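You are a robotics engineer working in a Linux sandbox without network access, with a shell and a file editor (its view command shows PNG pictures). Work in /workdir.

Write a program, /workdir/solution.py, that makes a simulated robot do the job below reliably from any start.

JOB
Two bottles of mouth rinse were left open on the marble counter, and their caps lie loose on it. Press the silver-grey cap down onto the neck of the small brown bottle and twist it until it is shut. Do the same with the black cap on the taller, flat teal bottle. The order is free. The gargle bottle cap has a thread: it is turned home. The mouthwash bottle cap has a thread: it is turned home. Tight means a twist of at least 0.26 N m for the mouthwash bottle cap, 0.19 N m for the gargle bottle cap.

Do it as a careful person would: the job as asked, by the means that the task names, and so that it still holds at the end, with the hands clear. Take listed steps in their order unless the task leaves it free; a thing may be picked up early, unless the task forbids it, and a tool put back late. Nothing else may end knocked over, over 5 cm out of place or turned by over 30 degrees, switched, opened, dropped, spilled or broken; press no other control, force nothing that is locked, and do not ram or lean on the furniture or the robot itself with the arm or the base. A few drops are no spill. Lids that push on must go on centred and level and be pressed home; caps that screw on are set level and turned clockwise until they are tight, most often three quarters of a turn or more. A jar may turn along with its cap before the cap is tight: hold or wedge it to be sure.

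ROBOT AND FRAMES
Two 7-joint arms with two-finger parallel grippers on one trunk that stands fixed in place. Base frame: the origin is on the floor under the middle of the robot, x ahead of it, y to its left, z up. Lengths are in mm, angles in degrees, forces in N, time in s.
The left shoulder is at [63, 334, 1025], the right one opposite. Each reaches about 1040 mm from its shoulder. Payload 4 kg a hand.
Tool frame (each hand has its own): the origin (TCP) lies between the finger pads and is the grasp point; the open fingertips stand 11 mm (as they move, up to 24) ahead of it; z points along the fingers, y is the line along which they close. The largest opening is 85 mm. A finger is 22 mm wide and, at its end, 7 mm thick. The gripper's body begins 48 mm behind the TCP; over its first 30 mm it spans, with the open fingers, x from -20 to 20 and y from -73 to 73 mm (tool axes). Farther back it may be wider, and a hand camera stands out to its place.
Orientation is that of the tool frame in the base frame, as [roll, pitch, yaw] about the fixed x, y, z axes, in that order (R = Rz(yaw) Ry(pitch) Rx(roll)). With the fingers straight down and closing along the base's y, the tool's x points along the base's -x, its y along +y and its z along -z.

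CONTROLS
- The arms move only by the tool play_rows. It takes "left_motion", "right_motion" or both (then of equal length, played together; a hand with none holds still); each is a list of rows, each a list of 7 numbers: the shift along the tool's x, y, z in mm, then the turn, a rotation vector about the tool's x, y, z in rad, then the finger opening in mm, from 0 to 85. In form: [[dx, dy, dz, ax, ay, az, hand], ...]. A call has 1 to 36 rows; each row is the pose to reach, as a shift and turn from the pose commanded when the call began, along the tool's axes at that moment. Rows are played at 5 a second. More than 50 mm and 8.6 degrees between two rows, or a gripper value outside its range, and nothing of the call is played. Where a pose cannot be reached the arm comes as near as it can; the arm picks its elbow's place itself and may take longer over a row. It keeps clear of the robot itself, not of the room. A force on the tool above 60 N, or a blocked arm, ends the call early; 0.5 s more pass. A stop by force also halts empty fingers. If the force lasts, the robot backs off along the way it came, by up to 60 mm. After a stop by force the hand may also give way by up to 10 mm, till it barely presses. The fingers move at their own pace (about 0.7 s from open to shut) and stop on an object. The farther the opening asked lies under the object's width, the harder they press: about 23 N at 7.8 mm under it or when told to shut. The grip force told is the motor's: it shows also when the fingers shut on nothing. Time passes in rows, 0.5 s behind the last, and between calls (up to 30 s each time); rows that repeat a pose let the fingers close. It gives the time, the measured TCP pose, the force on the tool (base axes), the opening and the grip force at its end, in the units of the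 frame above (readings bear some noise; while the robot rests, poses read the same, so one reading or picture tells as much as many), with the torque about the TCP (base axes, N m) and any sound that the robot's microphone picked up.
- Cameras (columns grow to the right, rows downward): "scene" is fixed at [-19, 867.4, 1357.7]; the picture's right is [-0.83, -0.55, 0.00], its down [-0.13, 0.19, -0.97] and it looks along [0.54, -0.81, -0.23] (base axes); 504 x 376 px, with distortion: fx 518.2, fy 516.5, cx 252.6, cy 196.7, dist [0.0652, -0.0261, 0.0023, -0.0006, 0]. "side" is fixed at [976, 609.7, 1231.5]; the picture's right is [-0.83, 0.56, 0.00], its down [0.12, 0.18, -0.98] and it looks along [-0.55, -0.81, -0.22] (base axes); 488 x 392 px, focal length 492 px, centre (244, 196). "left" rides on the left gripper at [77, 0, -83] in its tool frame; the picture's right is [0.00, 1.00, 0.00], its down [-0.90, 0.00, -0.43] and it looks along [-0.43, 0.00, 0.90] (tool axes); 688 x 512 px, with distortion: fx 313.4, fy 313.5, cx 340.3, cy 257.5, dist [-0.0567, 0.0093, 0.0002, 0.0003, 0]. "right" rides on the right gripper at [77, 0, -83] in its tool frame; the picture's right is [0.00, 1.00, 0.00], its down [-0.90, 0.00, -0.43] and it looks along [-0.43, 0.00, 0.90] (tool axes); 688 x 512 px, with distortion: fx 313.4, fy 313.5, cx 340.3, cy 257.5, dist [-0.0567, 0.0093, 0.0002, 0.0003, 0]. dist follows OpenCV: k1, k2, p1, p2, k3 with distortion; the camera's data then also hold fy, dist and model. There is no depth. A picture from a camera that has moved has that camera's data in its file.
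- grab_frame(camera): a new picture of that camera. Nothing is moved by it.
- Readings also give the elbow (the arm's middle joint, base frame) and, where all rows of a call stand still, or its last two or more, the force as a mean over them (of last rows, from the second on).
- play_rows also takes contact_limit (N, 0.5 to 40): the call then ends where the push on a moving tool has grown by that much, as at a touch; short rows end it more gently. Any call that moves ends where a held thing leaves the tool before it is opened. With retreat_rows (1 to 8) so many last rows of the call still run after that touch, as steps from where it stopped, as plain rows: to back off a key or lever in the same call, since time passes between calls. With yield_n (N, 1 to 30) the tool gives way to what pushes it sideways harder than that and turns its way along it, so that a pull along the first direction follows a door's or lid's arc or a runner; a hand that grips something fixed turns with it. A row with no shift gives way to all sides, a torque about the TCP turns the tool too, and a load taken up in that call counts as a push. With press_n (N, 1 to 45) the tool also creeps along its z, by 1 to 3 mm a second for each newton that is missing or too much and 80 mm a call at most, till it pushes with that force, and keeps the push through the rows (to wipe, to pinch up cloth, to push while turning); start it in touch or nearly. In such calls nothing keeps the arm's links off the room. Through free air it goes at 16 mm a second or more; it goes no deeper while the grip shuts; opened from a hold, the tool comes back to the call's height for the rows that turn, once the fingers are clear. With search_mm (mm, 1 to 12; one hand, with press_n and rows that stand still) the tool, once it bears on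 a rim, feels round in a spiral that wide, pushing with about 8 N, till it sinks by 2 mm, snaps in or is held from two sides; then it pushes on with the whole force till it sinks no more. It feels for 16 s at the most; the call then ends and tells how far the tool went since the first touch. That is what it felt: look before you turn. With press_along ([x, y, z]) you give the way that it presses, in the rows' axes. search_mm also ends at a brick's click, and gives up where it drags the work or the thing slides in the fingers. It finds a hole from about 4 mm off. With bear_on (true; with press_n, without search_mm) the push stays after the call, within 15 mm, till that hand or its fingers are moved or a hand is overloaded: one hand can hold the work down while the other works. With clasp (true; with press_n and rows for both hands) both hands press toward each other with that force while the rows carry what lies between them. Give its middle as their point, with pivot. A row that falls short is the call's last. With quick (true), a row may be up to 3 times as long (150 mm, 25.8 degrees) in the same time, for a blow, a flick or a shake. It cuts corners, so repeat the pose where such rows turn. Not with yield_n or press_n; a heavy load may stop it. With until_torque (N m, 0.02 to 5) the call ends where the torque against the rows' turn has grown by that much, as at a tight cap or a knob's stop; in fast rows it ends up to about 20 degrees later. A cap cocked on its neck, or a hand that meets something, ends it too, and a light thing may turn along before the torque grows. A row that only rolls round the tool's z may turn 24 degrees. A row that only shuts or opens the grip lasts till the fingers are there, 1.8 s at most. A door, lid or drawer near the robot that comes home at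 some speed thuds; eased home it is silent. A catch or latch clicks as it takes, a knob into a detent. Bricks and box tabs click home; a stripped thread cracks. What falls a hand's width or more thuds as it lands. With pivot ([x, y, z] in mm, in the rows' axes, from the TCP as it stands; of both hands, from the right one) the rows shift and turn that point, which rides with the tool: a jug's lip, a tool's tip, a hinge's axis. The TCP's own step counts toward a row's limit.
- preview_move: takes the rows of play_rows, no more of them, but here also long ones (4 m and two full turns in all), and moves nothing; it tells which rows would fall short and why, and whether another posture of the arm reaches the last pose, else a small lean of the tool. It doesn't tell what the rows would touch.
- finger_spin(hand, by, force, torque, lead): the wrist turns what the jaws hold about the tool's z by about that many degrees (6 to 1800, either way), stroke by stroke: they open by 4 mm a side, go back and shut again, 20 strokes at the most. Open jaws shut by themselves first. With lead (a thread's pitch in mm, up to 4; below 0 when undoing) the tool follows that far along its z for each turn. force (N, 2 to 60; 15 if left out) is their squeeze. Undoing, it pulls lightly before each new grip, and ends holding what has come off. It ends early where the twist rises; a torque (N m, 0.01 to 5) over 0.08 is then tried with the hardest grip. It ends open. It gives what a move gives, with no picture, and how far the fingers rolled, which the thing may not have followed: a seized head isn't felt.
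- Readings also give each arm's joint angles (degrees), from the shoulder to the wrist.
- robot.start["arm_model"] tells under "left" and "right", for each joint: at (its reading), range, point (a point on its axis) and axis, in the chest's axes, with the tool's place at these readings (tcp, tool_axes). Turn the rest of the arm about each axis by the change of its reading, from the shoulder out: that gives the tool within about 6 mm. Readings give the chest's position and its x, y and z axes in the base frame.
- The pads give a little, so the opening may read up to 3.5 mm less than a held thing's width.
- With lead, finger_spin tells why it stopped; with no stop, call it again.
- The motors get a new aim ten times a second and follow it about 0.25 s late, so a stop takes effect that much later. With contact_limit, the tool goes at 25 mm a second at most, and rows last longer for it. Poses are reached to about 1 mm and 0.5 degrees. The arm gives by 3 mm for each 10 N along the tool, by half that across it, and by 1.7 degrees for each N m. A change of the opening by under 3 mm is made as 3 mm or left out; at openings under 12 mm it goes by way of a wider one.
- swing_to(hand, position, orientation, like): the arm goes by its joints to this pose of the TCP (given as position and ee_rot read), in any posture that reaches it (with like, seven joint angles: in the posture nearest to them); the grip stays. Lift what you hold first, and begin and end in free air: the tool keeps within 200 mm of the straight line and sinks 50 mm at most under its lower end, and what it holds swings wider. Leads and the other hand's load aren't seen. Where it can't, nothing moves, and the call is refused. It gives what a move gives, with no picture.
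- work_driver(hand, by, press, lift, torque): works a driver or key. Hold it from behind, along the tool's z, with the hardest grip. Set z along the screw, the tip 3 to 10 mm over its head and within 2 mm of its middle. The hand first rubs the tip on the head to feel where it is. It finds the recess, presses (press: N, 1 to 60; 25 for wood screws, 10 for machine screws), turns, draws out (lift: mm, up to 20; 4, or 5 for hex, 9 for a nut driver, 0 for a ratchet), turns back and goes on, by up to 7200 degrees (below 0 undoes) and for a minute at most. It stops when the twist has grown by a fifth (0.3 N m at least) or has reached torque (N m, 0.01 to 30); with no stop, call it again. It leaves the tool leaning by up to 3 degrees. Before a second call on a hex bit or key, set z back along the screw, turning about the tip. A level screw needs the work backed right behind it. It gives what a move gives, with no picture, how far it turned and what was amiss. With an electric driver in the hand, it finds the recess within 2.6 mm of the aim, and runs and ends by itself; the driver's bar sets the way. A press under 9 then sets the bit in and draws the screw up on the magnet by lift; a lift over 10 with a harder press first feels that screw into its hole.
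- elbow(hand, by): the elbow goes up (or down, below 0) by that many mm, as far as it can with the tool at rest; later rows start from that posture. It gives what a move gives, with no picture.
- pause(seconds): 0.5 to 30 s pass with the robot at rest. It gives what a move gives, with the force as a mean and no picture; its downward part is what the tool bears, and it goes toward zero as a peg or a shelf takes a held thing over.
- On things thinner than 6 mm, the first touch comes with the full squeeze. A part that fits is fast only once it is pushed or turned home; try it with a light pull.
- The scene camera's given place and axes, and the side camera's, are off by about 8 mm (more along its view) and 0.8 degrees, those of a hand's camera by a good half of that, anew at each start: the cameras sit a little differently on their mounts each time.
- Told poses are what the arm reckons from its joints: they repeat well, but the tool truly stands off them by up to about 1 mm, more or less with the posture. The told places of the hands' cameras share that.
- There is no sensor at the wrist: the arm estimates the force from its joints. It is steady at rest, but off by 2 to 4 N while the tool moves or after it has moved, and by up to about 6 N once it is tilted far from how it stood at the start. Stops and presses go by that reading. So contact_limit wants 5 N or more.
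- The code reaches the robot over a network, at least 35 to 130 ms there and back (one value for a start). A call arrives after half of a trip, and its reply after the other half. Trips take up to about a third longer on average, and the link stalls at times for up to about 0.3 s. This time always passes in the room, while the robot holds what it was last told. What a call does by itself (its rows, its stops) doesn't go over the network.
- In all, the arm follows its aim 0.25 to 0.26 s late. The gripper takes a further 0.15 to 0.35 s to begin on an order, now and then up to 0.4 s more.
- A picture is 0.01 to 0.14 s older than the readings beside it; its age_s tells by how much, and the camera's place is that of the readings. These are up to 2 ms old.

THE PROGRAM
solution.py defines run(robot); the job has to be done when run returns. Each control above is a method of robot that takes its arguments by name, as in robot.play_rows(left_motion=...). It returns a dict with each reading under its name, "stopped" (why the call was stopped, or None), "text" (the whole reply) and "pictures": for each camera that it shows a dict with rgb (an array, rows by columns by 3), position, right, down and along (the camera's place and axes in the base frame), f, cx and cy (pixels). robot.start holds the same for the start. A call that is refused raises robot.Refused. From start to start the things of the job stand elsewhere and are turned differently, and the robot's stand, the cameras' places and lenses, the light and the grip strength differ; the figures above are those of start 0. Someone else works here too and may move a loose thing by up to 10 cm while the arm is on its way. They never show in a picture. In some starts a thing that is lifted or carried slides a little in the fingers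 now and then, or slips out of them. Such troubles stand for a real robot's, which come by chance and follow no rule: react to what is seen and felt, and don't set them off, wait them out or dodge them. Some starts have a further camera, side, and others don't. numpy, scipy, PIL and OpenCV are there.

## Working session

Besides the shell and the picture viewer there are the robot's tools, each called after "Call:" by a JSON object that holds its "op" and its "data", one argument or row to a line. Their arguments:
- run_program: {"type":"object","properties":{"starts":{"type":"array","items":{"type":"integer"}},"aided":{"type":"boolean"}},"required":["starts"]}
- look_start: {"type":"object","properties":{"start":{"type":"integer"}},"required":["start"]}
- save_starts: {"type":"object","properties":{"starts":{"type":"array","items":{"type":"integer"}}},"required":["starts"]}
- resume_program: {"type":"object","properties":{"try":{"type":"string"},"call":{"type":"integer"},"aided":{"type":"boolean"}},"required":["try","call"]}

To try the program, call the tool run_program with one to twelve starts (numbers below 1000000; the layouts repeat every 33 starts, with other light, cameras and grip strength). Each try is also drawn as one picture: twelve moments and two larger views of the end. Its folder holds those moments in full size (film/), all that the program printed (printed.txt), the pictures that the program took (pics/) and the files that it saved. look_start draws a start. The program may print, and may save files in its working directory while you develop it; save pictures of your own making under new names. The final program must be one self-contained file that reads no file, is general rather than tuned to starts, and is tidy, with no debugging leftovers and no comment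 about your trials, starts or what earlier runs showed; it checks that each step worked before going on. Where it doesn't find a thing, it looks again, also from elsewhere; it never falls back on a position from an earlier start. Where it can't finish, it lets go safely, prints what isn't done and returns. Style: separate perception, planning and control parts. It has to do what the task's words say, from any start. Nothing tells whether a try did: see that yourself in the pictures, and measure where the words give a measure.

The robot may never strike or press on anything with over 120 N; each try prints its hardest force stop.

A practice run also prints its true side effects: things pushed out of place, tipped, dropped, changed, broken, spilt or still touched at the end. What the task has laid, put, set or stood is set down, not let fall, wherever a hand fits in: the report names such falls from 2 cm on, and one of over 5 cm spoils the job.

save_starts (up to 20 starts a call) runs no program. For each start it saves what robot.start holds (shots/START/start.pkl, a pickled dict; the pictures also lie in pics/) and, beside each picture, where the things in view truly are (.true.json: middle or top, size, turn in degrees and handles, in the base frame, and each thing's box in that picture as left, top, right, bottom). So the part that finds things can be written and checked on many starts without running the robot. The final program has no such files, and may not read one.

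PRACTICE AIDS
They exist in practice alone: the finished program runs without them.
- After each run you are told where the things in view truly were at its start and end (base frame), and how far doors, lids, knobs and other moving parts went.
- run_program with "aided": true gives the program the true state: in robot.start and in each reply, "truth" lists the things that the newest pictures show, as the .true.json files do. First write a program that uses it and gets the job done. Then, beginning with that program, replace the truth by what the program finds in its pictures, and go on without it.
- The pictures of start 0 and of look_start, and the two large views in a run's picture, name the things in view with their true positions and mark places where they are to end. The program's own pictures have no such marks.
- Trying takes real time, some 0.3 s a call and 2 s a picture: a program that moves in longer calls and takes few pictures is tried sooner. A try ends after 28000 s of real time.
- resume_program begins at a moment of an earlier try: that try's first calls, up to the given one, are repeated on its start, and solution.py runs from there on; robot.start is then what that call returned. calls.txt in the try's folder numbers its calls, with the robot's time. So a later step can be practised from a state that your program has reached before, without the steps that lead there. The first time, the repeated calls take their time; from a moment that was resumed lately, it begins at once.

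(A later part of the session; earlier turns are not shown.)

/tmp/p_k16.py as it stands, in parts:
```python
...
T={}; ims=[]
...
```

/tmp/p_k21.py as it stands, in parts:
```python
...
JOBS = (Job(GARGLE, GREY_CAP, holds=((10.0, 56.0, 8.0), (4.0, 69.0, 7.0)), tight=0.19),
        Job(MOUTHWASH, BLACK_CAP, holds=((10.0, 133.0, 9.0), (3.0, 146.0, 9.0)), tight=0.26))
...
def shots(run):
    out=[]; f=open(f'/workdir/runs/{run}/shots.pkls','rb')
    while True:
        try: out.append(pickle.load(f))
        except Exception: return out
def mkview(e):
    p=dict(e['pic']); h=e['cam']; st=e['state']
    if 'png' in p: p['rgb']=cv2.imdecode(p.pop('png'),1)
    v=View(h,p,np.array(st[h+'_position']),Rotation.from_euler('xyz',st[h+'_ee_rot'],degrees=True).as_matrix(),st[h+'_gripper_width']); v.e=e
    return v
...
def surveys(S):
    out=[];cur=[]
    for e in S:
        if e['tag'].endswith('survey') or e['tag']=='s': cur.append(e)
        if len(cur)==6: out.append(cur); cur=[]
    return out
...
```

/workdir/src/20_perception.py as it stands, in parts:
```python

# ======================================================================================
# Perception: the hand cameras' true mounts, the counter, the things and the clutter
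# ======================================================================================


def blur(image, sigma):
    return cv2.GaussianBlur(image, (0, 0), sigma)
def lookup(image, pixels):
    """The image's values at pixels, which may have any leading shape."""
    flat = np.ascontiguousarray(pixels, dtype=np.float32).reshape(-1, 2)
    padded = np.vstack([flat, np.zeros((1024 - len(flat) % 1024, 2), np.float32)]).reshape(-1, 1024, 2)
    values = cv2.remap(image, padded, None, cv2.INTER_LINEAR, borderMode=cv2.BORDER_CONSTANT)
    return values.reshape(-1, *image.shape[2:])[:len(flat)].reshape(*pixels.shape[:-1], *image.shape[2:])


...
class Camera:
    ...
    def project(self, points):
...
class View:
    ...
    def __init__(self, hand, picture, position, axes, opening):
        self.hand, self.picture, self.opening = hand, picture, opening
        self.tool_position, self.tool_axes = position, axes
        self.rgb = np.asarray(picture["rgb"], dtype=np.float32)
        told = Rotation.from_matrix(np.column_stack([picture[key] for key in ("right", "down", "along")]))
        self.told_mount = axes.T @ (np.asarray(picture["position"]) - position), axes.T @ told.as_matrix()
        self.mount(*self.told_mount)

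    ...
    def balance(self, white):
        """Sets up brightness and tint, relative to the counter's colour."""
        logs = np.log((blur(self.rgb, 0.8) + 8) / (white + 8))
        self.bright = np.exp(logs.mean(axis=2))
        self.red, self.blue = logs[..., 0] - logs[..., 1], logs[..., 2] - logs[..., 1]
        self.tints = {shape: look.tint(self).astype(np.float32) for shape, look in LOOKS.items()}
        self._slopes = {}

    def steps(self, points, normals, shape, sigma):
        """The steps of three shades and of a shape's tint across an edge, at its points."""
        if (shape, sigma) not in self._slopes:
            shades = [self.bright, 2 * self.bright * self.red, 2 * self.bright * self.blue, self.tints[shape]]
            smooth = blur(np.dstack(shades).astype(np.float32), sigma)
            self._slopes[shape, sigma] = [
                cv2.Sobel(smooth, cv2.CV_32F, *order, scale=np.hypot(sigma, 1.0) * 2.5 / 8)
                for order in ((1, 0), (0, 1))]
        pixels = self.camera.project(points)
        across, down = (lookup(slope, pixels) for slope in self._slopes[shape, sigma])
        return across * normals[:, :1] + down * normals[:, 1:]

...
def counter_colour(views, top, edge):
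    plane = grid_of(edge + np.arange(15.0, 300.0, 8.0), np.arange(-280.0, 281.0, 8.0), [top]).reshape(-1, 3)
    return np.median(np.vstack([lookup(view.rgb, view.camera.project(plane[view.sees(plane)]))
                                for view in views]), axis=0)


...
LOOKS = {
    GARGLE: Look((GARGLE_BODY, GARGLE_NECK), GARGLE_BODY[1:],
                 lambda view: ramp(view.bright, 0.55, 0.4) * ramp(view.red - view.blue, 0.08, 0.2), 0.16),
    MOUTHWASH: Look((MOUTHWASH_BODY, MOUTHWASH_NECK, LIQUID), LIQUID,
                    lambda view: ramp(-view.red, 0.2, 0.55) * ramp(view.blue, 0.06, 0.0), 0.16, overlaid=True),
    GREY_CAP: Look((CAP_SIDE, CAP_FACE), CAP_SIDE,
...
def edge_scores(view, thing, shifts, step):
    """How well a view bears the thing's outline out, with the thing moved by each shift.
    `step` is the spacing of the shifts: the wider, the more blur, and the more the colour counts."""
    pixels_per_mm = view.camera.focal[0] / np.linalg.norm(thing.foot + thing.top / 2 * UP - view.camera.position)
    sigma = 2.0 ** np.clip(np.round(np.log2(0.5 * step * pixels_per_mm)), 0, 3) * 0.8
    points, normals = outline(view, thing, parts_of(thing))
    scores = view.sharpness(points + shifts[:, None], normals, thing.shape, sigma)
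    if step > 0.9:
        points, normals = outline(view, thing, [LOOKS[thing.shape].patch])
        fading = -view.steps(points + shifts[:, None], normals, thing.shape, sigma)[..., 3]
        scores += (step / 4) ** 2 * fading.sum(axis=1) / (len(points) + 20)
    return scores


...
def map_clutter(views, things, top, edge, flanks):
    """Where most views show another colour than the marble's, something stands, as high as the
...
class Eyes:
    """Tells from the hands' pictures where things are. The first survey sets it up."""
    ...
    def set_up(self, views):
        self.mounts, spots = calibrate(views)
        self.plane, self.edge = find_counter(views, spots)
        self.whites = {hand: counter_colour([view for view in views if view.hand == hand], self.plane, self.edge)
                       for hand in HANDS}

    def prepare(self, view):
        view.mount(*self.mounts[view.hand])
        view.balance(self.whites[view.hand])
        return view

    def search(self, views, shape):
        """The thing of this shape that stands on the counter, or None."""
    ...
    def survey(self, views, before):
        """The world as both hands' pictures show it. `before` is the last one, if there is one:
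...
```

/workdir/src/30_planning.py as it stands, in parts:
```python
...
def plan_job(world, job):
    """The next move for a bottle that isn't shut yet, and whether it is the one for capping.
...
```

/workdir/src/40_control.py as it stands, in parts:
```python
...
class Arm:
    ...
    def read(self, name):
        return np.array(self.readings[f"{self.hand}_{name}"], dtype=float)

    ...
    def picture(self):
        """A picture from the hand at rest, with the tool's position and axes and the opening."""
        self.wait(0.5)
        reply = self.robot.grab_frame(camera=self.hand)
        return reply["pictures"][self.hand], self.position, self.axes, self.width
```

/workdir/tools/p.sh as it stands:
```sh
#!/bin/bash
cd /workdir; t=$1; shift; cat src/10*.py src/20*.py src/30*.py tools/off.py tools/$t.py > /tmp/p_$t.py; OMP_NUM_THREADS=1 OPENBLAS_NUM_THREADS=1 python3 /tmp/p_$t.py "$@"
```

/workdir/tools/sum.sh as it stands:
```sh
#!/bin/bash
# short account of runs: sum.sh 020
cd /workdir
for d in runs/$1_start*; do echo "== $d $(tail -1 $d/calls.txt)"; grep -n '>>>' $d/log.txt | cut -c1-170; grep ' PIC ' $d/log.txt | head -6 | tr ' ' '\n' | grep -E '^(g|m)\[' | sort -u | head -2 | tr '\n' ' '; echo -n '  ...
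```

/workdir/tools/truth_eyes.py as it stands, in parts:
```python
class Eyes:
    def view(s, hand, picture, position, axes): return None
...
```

Call:
{"op": "run_program", "data": {
  "starts": [34,36,38,40,42,43,44,45,47,49,51,52],
  "aided": true
}}

```text
start 34: the program ran to its end; ended at 968 s after 448 calls; force stops 0; side effects: none; picture: runs/024_start34/film.png
truly, at the start (base frame, mm): gargle bottle middle [741.0, 80.0, 904.0], turned 149.0 degrees; mouthwash bottle middle [729.0, -41.0, 945.0], turned -2.0 degrees; gargle bottle cap middle [660.0, 170.0, 860.0], turned 180.0 degrees
truly, at the end (base frame, mm): gargle bottle middle [819.0, 25.0, 904.0], turned 139.0 degrees; mouthwash bottle middle [730.0, -41.0, 945.0], turned -1.0 degrees; developer bottle pump middle [695.0, -415.0, 1044.0], slid to -0.0 (shut 0.0, open 12.0); developer bottle middle [700.0, -415.0, 934.0], turned -90.0 degrees; gargling cup middle [690.0, -575.0, 895.0], turned 180.0 degrees; face towel middle [712.0, 403.0, 853.0], its own corners [[613.0, 506.0, 853.0], [607.0, 309.0, 853.0], [806.0, 302.0, 853.0], [812.0, 500.0, 853.0]], 100% lying open
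truly, parts that move: developer bottle pump slides from 0 (shut) to 12 (open) mm: -0 at the start, -0 to -0 on the way, -0 at the end; roller case button slides from 0 (shut) to 2 (open) mm: -0 at the start, -0 to -0 on the way, -0 at the end; roller case lid turns from 0 (shut) to 100 (open) degrees: -0 at the start, -0 to -0 on the way, -0 at the end; facial steamer switch turns from -7 (shut) to 7 (open) degrees: -7 at the start, -7 to -7 on the way, -7 at the end; wax warmer dial turns from 0 (shut) to 180 (open) degrees: 0 at the start, 0 to 0 on the way, 0 at the end; towel warmer button slides from 0 (shut) to 2 (open) mm: -0 at the start, -0 to -0 on the way, -0 at the end; straightener arm turns from 0 (shut) to 9 (open) degrees: 9 at the start, 9 to 9 on the way, 9 at the end; kettle switch turns from 0 (shut) to 14 (open) degrees: 0 at the start, 0 to 0 on the way, 0 at the end
the gargle bottle isn't where it was; letting go and looking again
the gargle bottle cap is tight: it has borne a twist of 0.59 N m
the mouthwash bottle cap is tight: it has borne a twist of 0.48 N m

start 36: the program did not end by itself; ended at 90 s after 29 calls; force stops 0; side effects: none; picture: runs/024_start36/film.png
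truly, at the start (base frame, mm): gargle bottle middle [787.0, 106.0, 904.0], turned 69.0 degrees; mouthwash bottle middle [773.0, -53.0, 945.0], turned 105.0 degrees; mouthwash bottle cap middle [650.0, -170.0, 860.0], turned 180.0 degrees
truly, at the end (base frame, mm): gargle bottle middle [787.0, 106.0, 904.0], turned 69.0 degrees; mouthwash bottle middle [773.0, -53.0, 945.0], turned 105.0 degrees; gargle bottle cap middle [660.0, 170.0, 860.0], turned 180.0 degrees; heated roller middle [750.0, 225.0, 881.0], turned 180.0 degrees; roller case button middle [892.0, 115.0, 892.0], slid to -0.0 (shut 0.0, open 2.0); roller case lid middle [968.0, 185.0, 960.0], turned to -0.0 degrees (shut 0.0, open 100.0); mouthwash bottle cap middle [650.0, -170.0, 860.0], turned 180.0 degrees; heated roller case middle [955.0, 185.0, 894.0], turned -90.0 degrees; facial steamer switch middle [929.0, -85.0, 875.0], turned to -7.0 degrees (shut -7.0, open 7.0); facial steamer middle [986.0, -55.0, 965.0], turned -90.0 degrees; face towel middle [712.0, 403.0, 853.0], its own corners [[613.0, 506.0, 853.0], [607.0, 309.0, 853.0], [806.0, 302.0, 853.0], [812.0, 500.0, 853.0]], 100% lying open; nail care drawer middle [748.0, -10.0, 698.0], slid to 0.0 (shut 0.0, open 320.0); straightener arm middle [816.0, -265.0, 897.0], turned to 9.0 degrees (shut 0.0, open 9.0); hair straightener middle [823.0, -265.0, 861.0], turned -90.0 degrees; wax warmer dial middle [876.0, 435.0, 887.0], turned to 0.0 degrees (shut 0.0, open 180.0)
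truly, parts that move: developer bottle pump slides from 0 (shut) to 12 (open) mm: -0 at the start, -0 to -0 on the way, -0 at the end; roller case button slides from 0 (shut) to 2 (open) mm: -0 at the start, -0 to -0 on the way, -0 at the end; roller case lid turns from 0 (shut) to 100 (open) degrees: -0 at the start, -0 to -0 on the way, -0 at the end; facial steamer switch turns from -7 (shut) to 7 (open) degrees: -7 at the start, -7 to -7 on the way, -7 at the end; wax warmer dial turns from 0 (shut) to 180 (open) degrees: 0 at the start, 0 to 0 on the way, 0 at the end; straightener arm turns from 0 (shut) to 9 (open) degrees: 9 at the start, 9 to 9 on the way, 9 at the end; kettle lid turns from 0 (shut) to 82 (open) degrees: -0 at the start, -0 to -0 on the way, -0 at the end; kettle switch turns from 0 (shut) to 14 (open) degrees: 0 at the start, 0 to 0 on the way, 0 at the end

start 38: the simulator could not run this start; take another

start 40: the program did not end by itself; ended at 71 s after 25 calls; force stops 0; side effects: none; picture: runs/024_start40/film.png
truly, at the start (base frame, mm): gargle bottle middle [767.0, 64.0, 904.0], turned -44.0 degrees; mouthwash bottle middle [753.0, -89.0, 945.0], turned 167.0 degrees; mouthwash bottle cap middle [650.0, -220.0, 860.0], turned 180.0 degrees; developer bottle pump middle [694.0, -465.0, 1044.0], slid to -0.0 (shut 0.0, open 12.0)
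truly, at the end (base frame, mm): gargle bottle middle [767.0, 64.0, 904.0], turned -44.0 degrees; mouthwash bottle middle [753.0, -89.0, 945.0], turned 167.0 degrees; gargle bottle cap middle [660.0, 120.0, 860.0], turned 180.0 degrees; heated roller middle [750.0, 175.0, 881.0], turned 180.0 degrees; roller case button middle [892.0, 65.0, 892.0], slid to -0.0 (shut 0.0, open 2.0); roller case lid middle [968.0, 135.0, 960.0], turned to -0.0 degrees (shut 0.0, open 100.0); mouthwash bottle cap middle [650.0, -220.0, 860.0], turned 180.0 degrees; heated roller case middle [955.0, 135.0, 894.0], turned -90.0 degrees; facial steamer switch middle [929.0, -135.0, 875.0], turned to -7.0 degrees (shut -7.0, open 7.0); facial steamer middle [986.0, -105.0, 965.0], turned -90.0 degrees; face towel middle [712.0, 353.0, 853.0], its own corners [[613.0, 456.0, 853.0], [607.0, 259.0, 853.0], [806.0, 252.0, 853.0], [812.0, 450.0, 853.0]], 100% lying open; straightener arm middle [816.0, -315.0, 897.0], turned to 9.0 degrees (shut 0.0, open 9.0)
truly, parts that move: developer bottle pump slides from 0 (shut) to 12 (open) mm: -0 at the start, -0 to -0 on the way, -0 at the end; roller case button slides from 0 (shut) to 2 (open) mm: -0 at the start, -0 to -0 on the way, -0 at the end; roller case lid turns from 0 (shut) to 100 (open) degrees: -0 at the start, -0 to -0 on the way, -0 at the end; wax warmer dial turns from 0 (shut) to 180 (open) degrees: 0 at the start, 0 to 0 on the way, 0 at the end; towel warmer button slides from 0 (shut) to 2 (open) mm: -0 at the start, -0 to -0 on the way, -0 at the end; straightener arm turns from 0 (shut) to 9 (open) degrees: 9 at the start, 9 to 9 on the way, 9 at the end; facial steamer switch turns from -7 (shut) to 7 (open) degrees: -7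 at the start, -7 to -7 on the way, -7 at the end; kettle lid turns from 0 (shut) to 82 (open) degrees: -0 at the start, -0 to -0 on the way, -0 at the end

start 42: the simulator could not run this start; take another

start 43: the program ran to its end; ended at 609 s after 281 calls; force stops 0; side effects: none; picture: runs/024_start43/film.png
truly, at the start (base frame, mm): gargle bottle middle [767.0, 98.0, 904.0], turned 168.0 degrees; mouthwash bottle middle [716.0, -35.0, 945.0], turned -62.0 degrees
truly, at the end (base frame, mm): gargle bottle middle [768.0, 98.0, 904.0], turned 167.0 degrees; mouthwash bottle middle [715.0, -35.0, 945.0], turned -46.0 degrees; developer bottle pump middle [695.0, -415.0, 1044.0], slid to -0.0 (shut 0.0, open 12.0); developer bottle middle [700.0, -415.0, 934.0], turned -90.0 degrees; gargling cup middle [690.0, -575.0, 895.0], turned 180.0 degrees; face towel middle [712.0, 403.0, 853.0], its own corners [[613.0, 506.0, 853.0], [607.0, 309.0, 853.0], [806.0, 302.0, 853.0], [812.0, 500.0, 853.0]], 100% lying open
truly, parts that move: developer bottle pump slides from 0 (shut) to 12 (open) mm: -0 at the start, -0 to -0 on the way, -0 at the end; roller case button slides from 0 (shut) to 2 (open) mm: -0 at the start, -0 to -0 on the way, -0 at the end; roller case lid turns from 0 (shut) to 100 (open) degrees: -0 at the start, -0 to -0 on the way, -0 at the end; facial steamer switch turns from -7 (shut) to 7 (open) degrees: -7 at the start, -7 to -7 on the way, -7 at the end; wax warmer dial turns from 0 (shut) to 180 (open) degrees: 0 at the start, 0 to 0 on the way, 0 at the end; towel warmer button slides from 0 (shut) to 2 (open) mm: -0 at the start, -0 to -0 on the way, -0 at the end; straightener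 arm turns from 0 (shut) to 9 (open) degrees: 9 at the start, 9 to 9 on the way, 9 at the end; kettle lid turns from 0 (shut) to 82 (open) degrees: -0 at the start, -0 to -0 on the way, -0 at the end
the gargle bottle cap is tight: it has borne a twist of 0.36 N m
the mouthwash bottle cap is tight: it has borne a twist of 0.48 N m

start 44: the simulator could not run this start; take another

start 45: the program ran to its end; ended at 593 s after 278 calls; force stops 0; side effects: none; picture: runs/024_start45/film.png
truly, at the start (base frame, mm): gargle bottle middle [764.0, 67.0, 904.0], turned -142.0 degrees; mouthwash bottle middle [742.0, -108.0, 945.0], turned 176.0 degrees; gargle bottle cap middle [660.0, 170.0, 860.0], turned 180.0 degrees; mouthwash bottle cap middle [650.0, -170.0, 860.0], turned 180.0 degrees; heated roller middle [750.0, 225.0, 881.0], turned 180.0 degrees
truly, at the end (base frame, mm): gargle bottle middle [764.0, 67.0, 904.0], turned -141.0 degrees; mouthwash bottle middle [742.0, -108.0, 945.0], turned 177.0 degrees; developer bottle pump middle [695.0, -415.0, 1044.0], slid to -0.0 (shut 0.0, open 12.0); developer bottle middle [700.0, -415.0, 934.0], turned -90.0 degrees; gargling cup middle [690.0, -575.0, 895.0], turned 180.0 degrees; face towel middle [712.0, 403.0, 853.0], its own corners [[613.0, 506.0, 853.0], [607.0, 309.0, 853.0], [806.0, 302.0, 853.0], [812.0, 500.0, 853.0]], 100% lying open
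truly, parts that move: developer bottle pump slides from 0 (shut) to 12 (open) mm: -0 at the start, -0 to -0 on the way, -0 at the end; roller case button slides from 0 (shut) to 2 (open) mm: -0 at the start, -0 to -0 on the way, -0 at the end; roller case lid turns from 0 (shut) to 100 (open) degrees: -0 at the start, -0 to -0 on the way, -0 at the end; facial steamer switch turns from -7 (shut) to 7 (open) degrees: -7 at the start, -7 to -7 on the way, -7 at the end; wax warmer dial turns from 0 (shut) to 180 (open) degrees: 0 at the start, 0 to 0 on the way, 0 at the end; towel warmer button slides from 0 (shut) to 2 (open) mm: -0 at the start, -0 to -0 on the way, -0 at the end; straightener arm turns from 0 (shut) to 9 (open) degrees: 9 at the start, 9 to 9 on the way, 9 at the end; kettle lid turns from 0 (shut) to 82 (open) degrees: -0 at the start, -0 to -0 on the way, -0 at the end
the gargle bottle cap is tight: it has borne a twist of 0.71 N m
the mouthwash bottle cap is tight: it has borne a twist of 0.49 N m

start 47: the program did not end by itself; ended at 79 s after 28 calls; force stops 0; side effects: none; picture: runs/024_start47/film.png
truly, at the start (base frame, mm): gargle bottle middle [815.0, 71.0, 904.0], turned -70.0 degrees; mouthwash bottle middle [786.0, -118.0, 945.0], turned 67.0 degrees
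truly, at the end (base frame, mm): gargle bottle middle [815.0, 71.0, 904.0], turned -70.0 degrees; mouthwash bottle middle [786.0, -118.0, 945.0], turned 67.0 degrees; gargle bottle cap middle [710.0, 170.0, 860.0], turned 180.0 degrees; heated roller middle [800.0, 225.0, 881.0], turned -180.0 degrees; roller case button middle [942.0, 115.0, 892.0], slid to -0.0 (shut 0.0, open 2.0); mouthwash bottle cap middle [700.0, -170.0, 860.0], turned 180.0 degrees; facial steamer switch middle [979.0, -85.0, 875.0], turned to -7.0 degrees (shut -7.0, open 7.0); roller case lid middle [1018.0, 185.0, 960.0], turned to -0.0 degrees (shut 0.0, open 100.0); facial steamer middle [1036.0, -55.0, 965.0], turned -90.0 degrees; straightener arm middle [866.0, -265.0, 897.0], turned to 9.0 degrees (shut 0.0, open 9.0); heated roller case middle [1005.0, 185.0, 894.0], turned -90.0 degrees; hair straightener middle [873.0, -265.0, 861.0], turned -90.0 degrees; nail care drawer middle [798.0, -10.0, 698.0], slid to 0.0 (shut 0.0, open 320.0); developer bottle pump middle [745.0, -415.0, 1044.0], slid to -0.0 (shut 0.0, open 12.0)
truly, parts that move: developer bottle pump slides from 0 (shut) to 12 (open) mm: -0 at the start, -0 to -0 on the way, -0 at the end; roller case button slides from 0 (shut) to 2 (open) mm: -0 at the start, -0 to -0 on the way, -0 at the end; roller case lid turns from 0 (shut) to 100 (open) degrees: -0 at the start, -0 to -0 on the way, -0 at the end; wax warmer dial turns from 0 (shut) to 180 (open) degrees: 0 at the start, 0 to 0 on the way, 0 at the end; straightener arm turns from 0 (shut) to 9 (open) degrees: 9 at the start, 9 to 9 on the way, 9 at the end; facial steamer switch turns from -7 (shut) to 7 (open) degrees: -7 at the start, -7 to -7 on the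 way, -7 at the end; kettle lid turns from 0 (shut) to 82 (open) degrees: -0 at the start, -0 to -0 on the way, -0 at the end; straightener heat switch slides from 0 (shut) to 20 (open) mm: 0 at the start, 0 to 0 on the way, 0 at the end

start 49: the program ran to its end; ended at 1151 s after 553 calls; force stops 0; side effects: none; picture: runs/024_start49/film.png
truly, at the start (base frame, mm): gargle bottle middle [749.0, 12.0, 904.0], turned -79.0 degrees; mouthwash bottle middle [760.0, -146.0, 945.0], turned -86.0 degrees; gargle bottle cap middle [660.0, 120.0, 860.0], turned 180.0 degrees; heated roller middle [750.0, 175.0, 881.0], turned 180.0 degrees
truly, at the end (base frame, mm): gargle bottle middle [657.0, 31.0, 904.0], turned -80.0 degrees; mouthwash bottle middle [760.0, -147.0, 945.0], turned -86.0 degrees; developer bottle pump middle [694.0, -465.0, 1044.0], slid to -0.0 (shut 0.0, open 12.0); developer bottle middle [700.0, -465.0, 934.0], turned -90.0 degrees; gargling cup middle [690.0, -625.0, 895.0], turned 180.0 degrees
truly, parts that move: developer bottle pump slides from 0 (shut) to 12 (open) mm: -0 at the start, -0 to -0 on the way, -0 at the end; roller case button slides from 0 (shut) to 2 (open) mm: -0 at the start, -0 to -0 on the way, -0 at the end; roller case lid turns from 0 (shut) to 100 (open) degrees: -0 at the start, -0 to -0 on the way, -0 at the end; wax warmer dial turns from 0 (shut) to 180 (open) degrees: 0 at the start, 0 to 0 on the way, 0 at the end; straightener arm turns from 0 (shut) to 9 (open) degrees: 9 at the start, 9 to 9 on the way, 9 at the end; facial steamer switch turns from -7 (shut) to 7 (open) degrees: -7 at the start, -7 to -7 on the way, -7 at the end; straightener heat switch slides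 from 0 (shut) to 20 (open) mm: 0 at the start, 0 to 0 on the way, 0 at the end; kettle lid turns from 0 (shut) to 82 (open) degrees: -0 at the start, -0 to -0 on the way, -0 at the end
the gargle bottle isn't where it was; letting go and looking again
the left hand was stopped in row 12 (left hand): the held thing left the tool; the commanded pose is now the measured one; letting go and looking again
the mouthwash bottle cap is tight: it has borne a twist of 0.48 N m
the left hand was stopped in row 12 (left hand): the held thing left the tool; the commanded pose is now the measured one; letting go and looking again
the gargle bottle cap is tight: it has borne a twist of 0.65 N m

start 51: the simulator could not run this start; take another

start 52: the simulator could not run this start; take another
```

```bash
cd /workdir; free -m; nproc; df -h /workdir /tmp | cat; cat /sys/fs/cgroup/memory.max /sys/fs/cgroup/memory.peak /sys/fs/cgroup/memory.events 2>/dev/null; dmesg 2>/dev/null | tail -5; for s in 34 36 38 40 42 43 44 45 47 49 51 52; do d=runs/024_start$s; echo "$s: $(ls $d 2>/dev/null | tr '\n' ' ') $(stat -c '%w | %y' $d/log.txt 2>/dev/null | cut -c12-20,50-60)"; done; tail -3 runs/024_start36/log.txt | cut -c1-200; cat runs/024_start36/printed.txt; tail -3 runs/024_start36/calls.txt; ps aux --sort=-rss | head -5 | cut -c1-200
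```

```text
               total        used        free      shared  buff/cache   available
Mem:            3984         348        3515          13         344        3635
Swap:              0           0           0
2
Filesystem      Size  Used Avail Use% Mounted on
/dev/vda        252G  4.2G   77G   6% /
/dev/vda        252G  4.2G   77G   6% /
34: calls.txt film film.png log.txt pics printed.txt shots.pkls solution.py  22:06:52.22:41:31.44
36: calls.txt film film.png log.txt pics printed.txt shots.pkls solution.py  22:05:12.22:13:49.68
38: log.txt pics printed.txt shots.pkls solution.py  22:06:53.22:14:41.79
40: calls.txt film film.png log.txt pics printed.txt shots.pkls solution.py  22:05:12.22:07:19.42
42: log.txt pics printed.txt shots.pkls solution.py  22:06:07.22:21:24.01
43: calls.txt film film.png log.txt pics printed.txt shots.pkls solution.py  22:05:12.22:33:32.57
44: log.txt pics printed.txt shots.pkls solution.py  22:06:07.22:21:24.01
45: calls.txt film film.png log.txt pics printed.txt shots.pkls solution.py  22:06:06.22:33:52.17
47: calls.txt film film.png log.txt pics printed.txt shots.pkls solution.py  22:05:12.22:13:33.96
49: calls.txt film film.png log.txt pics printed.txt shots.pkls solution.py  22:06:07.22:45:25.37
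51: log.txt pics printed.txt shots.pkls solution.py  22:06:50.22:14:38.99
52: log.txt pics printed.txt shots.pkls solution.py  22:06:51.22:14:44.38
25 71s hold_at_station/take/approach r  p [ 695.6   87.9 1140.6] F [ 0.1 -0.2  1.1] Mz -0.04 -0.48 oy -70.2 w 85.1 j [ 55  34  13  92 -61 -35  41] 
27 hold_at_station/take/approach PIC right g[787,106,904]y69t0 m[773,-53,945]y105t0 gC[660,170,860]y180t0 mC[650,-170,860]y180t0
28 75s hold_at_station/take/approach r {'contact_limit': 14.0} p [ 697.    87.4 1105.3] F [-1.   2.4  0.3] Mz -0.3 -0.47 oy -70.2 w 85.1 j [ 54  37  12  94 -55 -38  34] 
27 72.6 s grab_frame
28 75.2 s play_rows
29 90.2 s pause
USER       PID %CPU %MEM    VSZ   RSS TTY      STAT START   TIME COMMAND
root         1  0.6  0.3  66540 13844 ?        S<Ll 15:08   2:45 /process_api --firecracker-init --addr 0.0.0.0:2024 --max-ws-buffer-size 32768 --block-local-connections --log-vsock-port 5002 --contro
agent     6858  0.0  0.1   7112  4232 ?        R    22:47   0:00 ps aux --sort=-rss
agent     6860  0.0  0.0   7696  3372 ?        S    22:47   0:00 cut -c1-200
```

```bash
cd /workdir; cat > tools/k22.py <<'E'
import resource
def mem(tag): print(tag, resource.getrusage(resource.RUSAGE_SELF).ru_maxrss//1024,'MB',f'{time.process_time():.1f}s',flush=True)
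mem('import')
SV=surveys(shots(sys.argv[1]))[:2]; mem('loaded'); E=Eyes(); V=[mkview(e) for e in SV[0]]; mem('views')
E.set_up(V); mem('set_up')
w=E.survey(V,None); mem('survey'); del V
m=plan_job(w,JOBS[1]); mem('plan')
w=E.survey([mkview(e) for e in SV[1]],w); mem('survey2')
E
tools/p.sh k22 024_start43; tools/sum.sh 024 2>/dev/null | grep -A8 -E 'start(49|34|43|45)'
```

```text
import 94 MB 0.7s
loaded 118 MB 0.7s
views 145 MB 0.9s
set_up 235 MB 5.2s
survey 730 MB 15.2s
plan 730 MB 15.9s
survey2 730 MB 24.3s
== runs/024_start34 448 967.8 s swing_to
35:>>> the gargle bottle isn't where it was; letting go and looking again
216:>>> the gargle bottle cap is tight: it has borne a twist of 0.59 N m
386:>>> the mouthwash bottle cap is tight: it has borne a twist of 0.48 N m
g[741,80,904]y149t0 m[729,-41,945]y-2t0  -> gC[819,25,968]y143t0 g[819,25,904]y139t0 mC[730,-41,1050]y2t0 m[730,-41,945]y-1t0 
== runs/024_start36 29 90.2 s pause
g[787,106,904]y69t0 m[773,-53,945]y105t0  -> gC[660,170,860]y180t0 g[787,106,904]y69t0 mC[650,-170,860]y180t0 m[773,-53,945]y105t0 
== runs/024_start38 
g[766,103,904]y7t0 m[816,-85,945]y151t0  -> gC[710,170,860]y180t0 g[766,103,904]y7t0 mC[700,-170,860]y180t0 m[816,-85,945]y151t0 
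--
== runs/024_start43 281 609.3 s swing_to
110:>>> the gargle bottle cap is tight: it has borne a twist of 0.36 N m
235:>>> the mouthwash bottle cap is tight: it has borne a twist of 0.48 N m
g[767,98,904]y168t0 m[716,-35,945]y-62t0  -> gC[768,98,968]y-77t0 g[768,98,904]y167t0 mC[715,-35,1050]y-54t0 m[715,-35,945]y-46t0 
== runs/024_start44 
g[700,90,904]y180t0 m[713,-43,945]y156t0  -> gC[610,170,860]y180t0 g[700,90,904]y180t0 mC[600,-170,860]y180t0 m[713,-43,945]y156t0 
== runs/024_start45 278 592.7 s swing_to
116:>>> the gargle bottle cap is tight: it has borne a twist of 0.71 N m
233:>>> the mouthwash bottle cap is tight: it has borne a twist of 0.49 N m
g[764,67,904]y-142t0 m[742,-108,945]y176t0  -> gC[764,67,968]y-53t0 g[764,67,904]y-141t0 mC[742,-108,1050]y1t0 m[742,-108,945]y177t0 
== runs/024_start47 28 78.9 s play_rows
g[815,71,904]y-70t0 m[786,-118,945]y67t0  -> gC[710,170,860]y180t0 g[815,71,904]y-70t0 mC[700,-170,860]y180t0 m[786,-118,945]y67t0 
== runs/024_start49 553 1151.3 s swing_to
35:>>> the gargle bottle isn't where it was; letting go and looking again
114:>>> the left hand was stopped in row 12 (left hand): the held thing left the tool; the commanded pose is now the measured one; letting go and looking again
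228:>>> the mouthwash bottle cap is tight: it has borne a twist of 0.48 N m
315:>>> the left hand was stopped in row 12 (left hand): the held thing left the tool; the commanded pose is now the measured one; letting go and looking again
433:>>> the gargle bottle cap is tight: it has borne a twist of 0.65 N m
g[749,12,904]y-79t0 m[760,-146,945]y-86t0  -> gC[657,31,968]y-25t0 g[657,31,904]y-80t0 mC[760,-147,1050]y-80t0 m[760,-147,945]y-86t0 
== runs/024_start51 
g[766,66,904]y-73t0 m[762,-38,945]y120t0  -> gC[660,170,860]y180t0 g[766,66,904]y-73t0 mC[650,-170,860]y180t0 m[762,-38,945]y120t0 
```

```bash
cd /workdir; python3 - <<'E'
def sub(path, a, b):
    s=open(path).read(); assert s.count(a)==1,(path,a,s.count(a)); open(path,'w').write(s.replace(a,b))
P='src/20_perception.py'
sub(P,'self.rgb = np.asarray(picture["rgb"], dtype=np.float32)','self.rgb = np.ascontiguousarray(picture["rgb"])')
sub(P,'logs = np.log((blur(self.rgb, 0.8) + 8) / (white + 8))','logs = np.log((blur(self.rgb.astype(np.float32), 0.8) + 8) / np.float32(white + 8))')
sub(P,'''        if (shape, sigma) not in self._slopes:
            shades = [self.bright, 2 * self.bright * self.red, 2 * self.bright * self.blue, self.tints[shape]]
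            smooth = blur(np.dstack(shades).astype(np.float32), sigma)
            self._slopes[shape, sigma] = [
                cv2.Sobel(smooth, cv2.CV_32F, *order, scale=np.hypot(sigma, 1.0) * 2.5 / 8)
                for order in ((1, 0), (0, 1))]
        pixels = self.camera.project(points)
''','''        stride = max(round(sigma / FINEST_BLUR), 1)
        if (shape, sigma) not in self._slopes:
            shades = [self.bright, 2 * self.bright * self.red, 2 * self.bright * self.blue, self.tints[shape]]
            smooth = blur(np.dstack(shades), sigma)
            self._slopes = {key: slopes for key, slopes in self._slopes.items() if key[0] == shape}
            self._slopes[shape, sigma] = [
                cv2.Sobel(smooth, cv2.CV_32F, *order, scale=np.hypot(sigma, 1.0) * 2.5 / 8)[::stride, ::stride].copy()
                for order in ((1, 0), (0, 1))]
        pixels = self.camera.project(points) / stride
''')
sub(P,'0, 3) * 0.8','0, 3) * FINEST_BLUR')
sub(P,'''# ======================================================================================


def blur''','''# ======================================================================================

FINEST_BLUR = 0.8      # in pixels


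def blur''')
sub(P,'''    return np.median(np.vstack([lookup(view.rgb, view''','''    return np.median(np.vstack([lookup(view.rgb.astype(np.float32), view''')
E
grep -n 'rgb' src/20_perception.py; tools/p.sh k22 024_start43; sed -n 92,122p runs/024_start49/log.txt | cut -c1-260
```

```text
66:        self.rgb = np.ascontiguousarray(picture["rgb"])
74:        self.open_sight = np.ones(self.rgb.shape[:2], np.float32)
93:        logs = np.log((blur(self.rgb.astype(np.float32), 0.8) + 8) / np.float32(white + 8))
137:    grey = np.mean([v.rgb.mean(axis=2) for v in views], axis=0)
161:        grey = cv2.createCLAHE(2.0, (4, 4)).apply(blur(view.rgb.mean(axis=2), 0.7).astype(np.uint8))
236:        grey = blur(np.log(view.rgb.mean(axis=2) + 8), 1.0)
245:    return np.median(np.vstack([lookup(view.rgb.astype(np.float32), view.camera.project(plane[view.sees(plane)]))
import 95 MB 0.6s
loaded 119 MB 0.6s
views 121 MB 0.7s
set_up 211 MB 5.7s
survey 361 MB 16.7s
plan 361 MB 17.8s
survey2 386 MB 25.7s
101 232s hold_at_station/bring/set_down/set_fingers r  p [620.7  36.7 906. ] F [ 1.7 -3.2  0.2] Mz 0.58 0.33 oy -70.2 w 63.3 j [ 29  54  -8 121  -6 -76   7] 
102 233s hold_at_station/bring/set_down r  p [620.9  35.1 907.5] F [ 2.  -3.  -0.3] Mz 0.5 0.35 oy -70.2 w 63.3 j [ 29  54  -8 121  -5 -76   7] 
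104 hold_at_station/aim PIC right g[628,41,904]y-81t0 m[760,-146,945]y-86t0 gC[660,120,860]y180t0 mC[650,-220,860]y180t0
    track gargle bottle moved [-0.2  0.6  0.2] 0.0 err [-0.4 -0.4 -0. ] e 0.62 c 0.52
105 238s hold_at_station/close_on/grip/set_fingers r  p [620.8  35.3 907.7] F [ 1.8 -2.7 -0.2] Mz 0.45 0.35 oy -70.2 w 53.2 j [ 29  54  -8 121  -5 -76   7] 
107 hold_at_station/aim PIC right g[629,40,904]y-82t0 m[760,-146,945]y-86t0 gC[660,120,860]y180t0 mC[650,-220,860]y180t0
    track gargle bottle moved [ 0.8 -0.6  0. ] 0.0 err [-0.6 -0.1 -0. ] e 0.60 c 0.52
108 242s fetch/take/approach/swing l  p [ 500.2  319.5 1180.4] F [-1.8 -0.1  0.5] Mz 0.39 0.43 oy -59.9 w 85.1 j [-12 -10 -11 104  -2  46   1] 
109 244s fetch/take/approach/set_fingers l  p [ 500.2  319.9 1180.2] F [-1.7 -0.1  0.6] Mz 0.39 0.44 oy -59.9 w 62.3 j [-12 -10 -11 104  -3  46   1] 
110 247s fetch/take/approach l  p [ 602.5  139.5 1138.8] F [-1.8  1.  -1.2] Mz -0.01 0.5 oy -60.0 w 62.3 j [ 14  43 -21  27  15 112 -54] 
111 258s fetch/take/approach l {'contact_limit': 14.0} p [659.9 119.5 921.6] F [ 0.5 -0.2  0. ] Mz 0.37 0.51 oy -60.0 w 62.3 j [ 12  53 -19  49  15  81 -57] 
113 fetch/take/aim PIC left g[629,40,904]y-81t0 m[760,-146,945]y-86t0 gC[660,120,860]y180t0 mC[650,-220,860]y180t0
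    track gargle bottle cap moved [-0.3  0.5  0. ] 0.0 err [-0.3  0.2 -0. ] e 0.42 c 0.38
114 262s fetch/take l {'contact_limit': 14.0} p [659.3 119.9 898.5] F [-1.5 -0.3  0.4] Mz 0.23 0.49 oy -60.0 w 62.3 j [ 12  53 -18  52  15  76 -58] 
116 fetch/take/aim PIC left g[629,40,904]y-81t0 m[760,-146,945]y-86t0 gC[660,120,860]y180t0 mC[650,-220,860]y180t0
    track gargle bottle cap moved [ 0.  -0.5  0. ] 0.0 err [-0.3 -0.3 -0. ] e 0.40 c 0.39
117 266s fetch/take l {'contact_limit': 14.0} p [660.1 120.5 874.8] F [0.3 1.3 0.4] Mz 0.17 0.5 oy -60.0 w 62.3 j [ 12  54 -18  54  15  74 -58] 
119 fetch/take/aim PIC left g[629,40,904]y-81t0 m[760,-146,945]y-86t0 gC[660,120,860]y180t0 mC[650,-220,860]y180t0
    track gargle bottle cap moved [0.5 0.5 0. ] 0.0 err [ 0.2  0.2 -0. ] e 0.41 c 0.32
120 269s fetch/take/close_on/grip/set_fingers l  p [660.2 120.5 875.1] F [-0.6  0.9 -1.3] Mz 0.12 0.51 oy -60.0 w 33.6 j [ 12  54 -18  54  15  74 -57] 
121 270s fetch/carry l  p [660.2 119.2 889.9] F [-0.6 -0.2 -2. ] Mz -0.18 0.51 oy -60.0 w 33.6 j [ 12  54 -18  52  15  76 -57] 
122 273s fetch/carry l  p [ 663.5  100.7 1007.7] F [ 0.3  0.5 -0.4] Mz 0.04 0.49 oy -60.0 w 0.0 j [ 17  54 -17  30  14  97 -55] ['heard: thud', 'stopped in row 12 (left hand): the held thing left the tool; the commanded pose is now the measured one']
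>>> the left hand was stopped in row 12 (left hand): the held thing left the tool; the commanded pose is now the measured one; letting go and looking again
124 277s let_go/withdraw/set_fingers l  p [ 663.6  100.8 1007.7] F [ 0.3  0.3 -0.4] Mz 0.04 0.51 oy -59.9 w 61.9 j [ 17  54 -17  30  14  97 -55] 
125 281s let_go/withdraw l  p [ 500.   320.3 1180.4] F [-1.9 -0.8  1.4] Mz 0.39 0.47 oy -60.0 w 61.9 j [ -8 -10  -8 104  -2  46   0] 
126 283s let_go/withdraw/swing l  p [ 440.   469.6 1200.3] F [-1.7 -0.3  0.6] Mz 0.33 0.52 oy -60.0 w 61.9 j [-20 -15   1 104   0  51   1] 
127 285s let_go/withdraw/set_fingers l  p [ 439.9  469.6 1200.1] F [ 0.4  1.4 -0.4] Mz 0.25 0.52 oy -59.9 w 85.1 j [-20 -15   1 104   0  51   1] 
129 288s let_go/withdraw/put_back/set_down r {'contact_limit': 10.0} p [620.7  35.3 907.7] F [ 2.  -3.1 -0.2] Mz 0.5 0.25 oy -70.1 w 53.2 j [ 29  54  -8 121  -5 -76   7] 
130 289s let_go/withdraw/put_back/set_down/set_fingers r  p [620.6  35.1 907.2] F [ 1.3 -2.9  0.5] Mz 0.46 0.24 oy -70.1 w 63.3 j [ 29  54  -8 121  -5 -76   7] 
131 291s let_go/withdraw/put_back/set_down r  p [620.6  35.2 907.5] F [ 1.5 -2.8  0.4] Mz 0.43 0.26 oy -70.1 w 63.3 j [ 29  54  -8 121  -5 -76   7] 
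132 292s let_go/withdraw/set_fingers r  p [620.7  35.2 907.6] F [ 2.7 -2.9  0.7] Mz 0.51 0.25 oy -70.1 w 85.1 j [ 29  54  -8 121  -5 -76   7] 
```

```bash
cd /workdir; sed -n 123,160p runs/024_start49/log.txt | grep -E 'PIC|world' | tail -3 | cut -c1-200;  sed -n 305,345p runs/024_start49/log.txt | grep -E 'fetch/(carry|take/close)|PIC|world|>>>' | cut -c1-260; sed -n 345,433p runs/024_start49/log.txt | grep -E 'fetch/(carry|take/close)|world|>>>|held_cap' | cut -c1-200;
```

```text
171 hold_at_station/take/aim PIC left g[629,40,904]y-81t0 m[760,-146,945]y-86t0 mC[650,-220,860]y180t0 gC[667,108,860]y-176t0
174 hold_at_station/take/aim PIC left g[629,40,904]y-81t0 m[760,-146,945]y-86t0 mC[650,-220,860]y180t0 gC[667,108,860]y-176t0
177 hold_at_station/take/aim PIC left g[629,40,904]y-81t0 m[760,-146,945]y-86t0 mC[650,-220,860]y180t0 gC[667,108,860]y-176t0
330 fetch/take/aim PIC left g[616,40,904]y-85t0 m[760,-147,945]y-86t0 gC[667,108,860]y-176t0 mC[760,-147,1050]y-80t0
333 fetch/take/aim PIC left g[616,40,904]y-85t0 m[760,-147,945]y-86t0 gC[667,108,860]y-176t0 mC[760,-147,1050]y-80t0
334 712s fetch/take/close_on/grip/set_fingers l  p [667.  108.3 875.9] F [ 0.6  0.  -0.5] Mz 0.18 0.42 oy -60.2 w 33.6 j [ 14  56 -17  51  14  75 -37] 
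335 713s fetch/carry l  p [666.9 108.7 889.5] F [-1.1 -0.1  0.6] Mz 0.19 0.43 oy -60.2 w 33.6 j [ 14  56 -17  48  14  78 -36] 
336 716s fetch/carry l  p [ 649.7  101.1 1005. ] F [-0.1  0.2  0.7] Mz 0.2 0.4 oy -60.3 w 0.0 j [ 17  49 -13  39  10  92 -54] ['heard: thud', 'stopped in row 12 (left hand): the held thing left the tool; the commanded pose is now the measured one']
>>> the left hand was stopped in row 12 (left hand): the held thing left the tool; the commanded pose is now the measured one; letting go and looking again
355 survey PIC left g[616,40,904]y-85t0 m[760,-147,945]y-86t0 gC[584,77,860]y-125t0 mC[760,-147,1050]y-80t0
358 survey PIC left g[616,40,904]y-85t0 m[760,-147,945]y-86t0 gC[584,77,860]y-125t0 mC[760,-147,1050]y-80t0
361 survey PIC left g[616,40,904]y-85t0 m[760,-147,945]y-86t0 gC[584,77,860]y-125t0 mC[760,-147,1050]y-80t0
365 survey PIC right g[616,40,904]y-85t0 m[760,-147,945]y-86t0 mC[760,-147,1050]y-80t0 gC[584,77,860]y-125t0
368 survey PIC right g[616,40,904]y-85t0 m[760,-147,945]y-86t0 mC[760,-147,1050]y-80t0 gC[584,77,860]y-125t0
371 survey PIC right g[616,40,904]y-85t0 m[760,-147,945]y-86t0 mC[760,-147,1050]y-80t0 gC[584,77,860]y-125t0
    world 849.7 570.0 g[616.   40.5]-5 gC[583.5  77.2]20 m+[ 761.3 -146.2]-87
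419 890s fetch/take/close_on/grip/set_fingers l  p [583.7  77.8 875.6] F [-1.5  0.4  0. ] Mz 0.16 0.35 oy -39.8 w 33.2 j [  15   47  -21   70   17   66 -121] 
420 892s fetch/carry l  p [584.1  77.5 890.2] F [-1.6  0.3 -1.2] Mz 0.0 0.34 oy -39.8 w 33.2 j [  15   46  -21   69   16   68 -120] 
421 895s fetch/carry l  p [ 615.    68.8 1006.9] F [-0.9 -0.2 -1.1] Mz 0.09 0.31 oy -39.8 w 33.2 j [ 15  48 -29  44  21  91 -85] 
422 897s fetch/carry l  p [ 627.3   -1.  1006.3] F [-0.3  0.6  1. ] Mz 0.05 0.33 oy -39.8 w 33.2 j [ 26  58 -26  23  22 101 -86] 
    held_cap (array([627.1,  -1. , 980. ]), array([ -0.1,  -0.1, -26.5]))
>>> the gargle bottle cap is tight: it has borne a twist of 0.65 N m
```

```bash
cd /workdir
cat > tools/k23.py <<'E'
import resource,tracemalloc
def mem(tag): print(tag, resource.getrusage(resource.RUSAGE_SELF).ru_maxrss//1024,'MB',[x>>20 for x in tracemalloc.get_traced_memory()],f'{time.process_time():.1f}s',flush=True); tracemalloc.reset_peak()
SV=surveys(shots(sys.argv[1]))[:1]; tracemalloc.start(); E=Eyes(); V=[mkview(e) for e in SV[0]]; mem('views')
E.set_up(V); mem('set_up')
V=[E.prepare(v) for v in V]; mem('prep'); T=[]
for s in LOOKS: T.append(E.search(V,s)); mem(s.name)
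map_clutter(V,T,E.plane,E.edge,(-350,350)); mem('map')
E
tools/p.sh k23 024_start43
```

```text
views 118 MB [14, 14] 0.5s
set_up 206 MB [14, 72] 5.9s
prep 206 MB [70, 78] 6.0s
gargle bottle 282 MB [146, 159] 6.7s
mouthwash bottle 288 MB [148, 162] 12.2s
gargle bottle cap 288 MB [143, 162] 12.8s
mouthwash bottle cap 288 MB [143, 157] 13.3s
map 358 MB [143, 218] 14.1s
```

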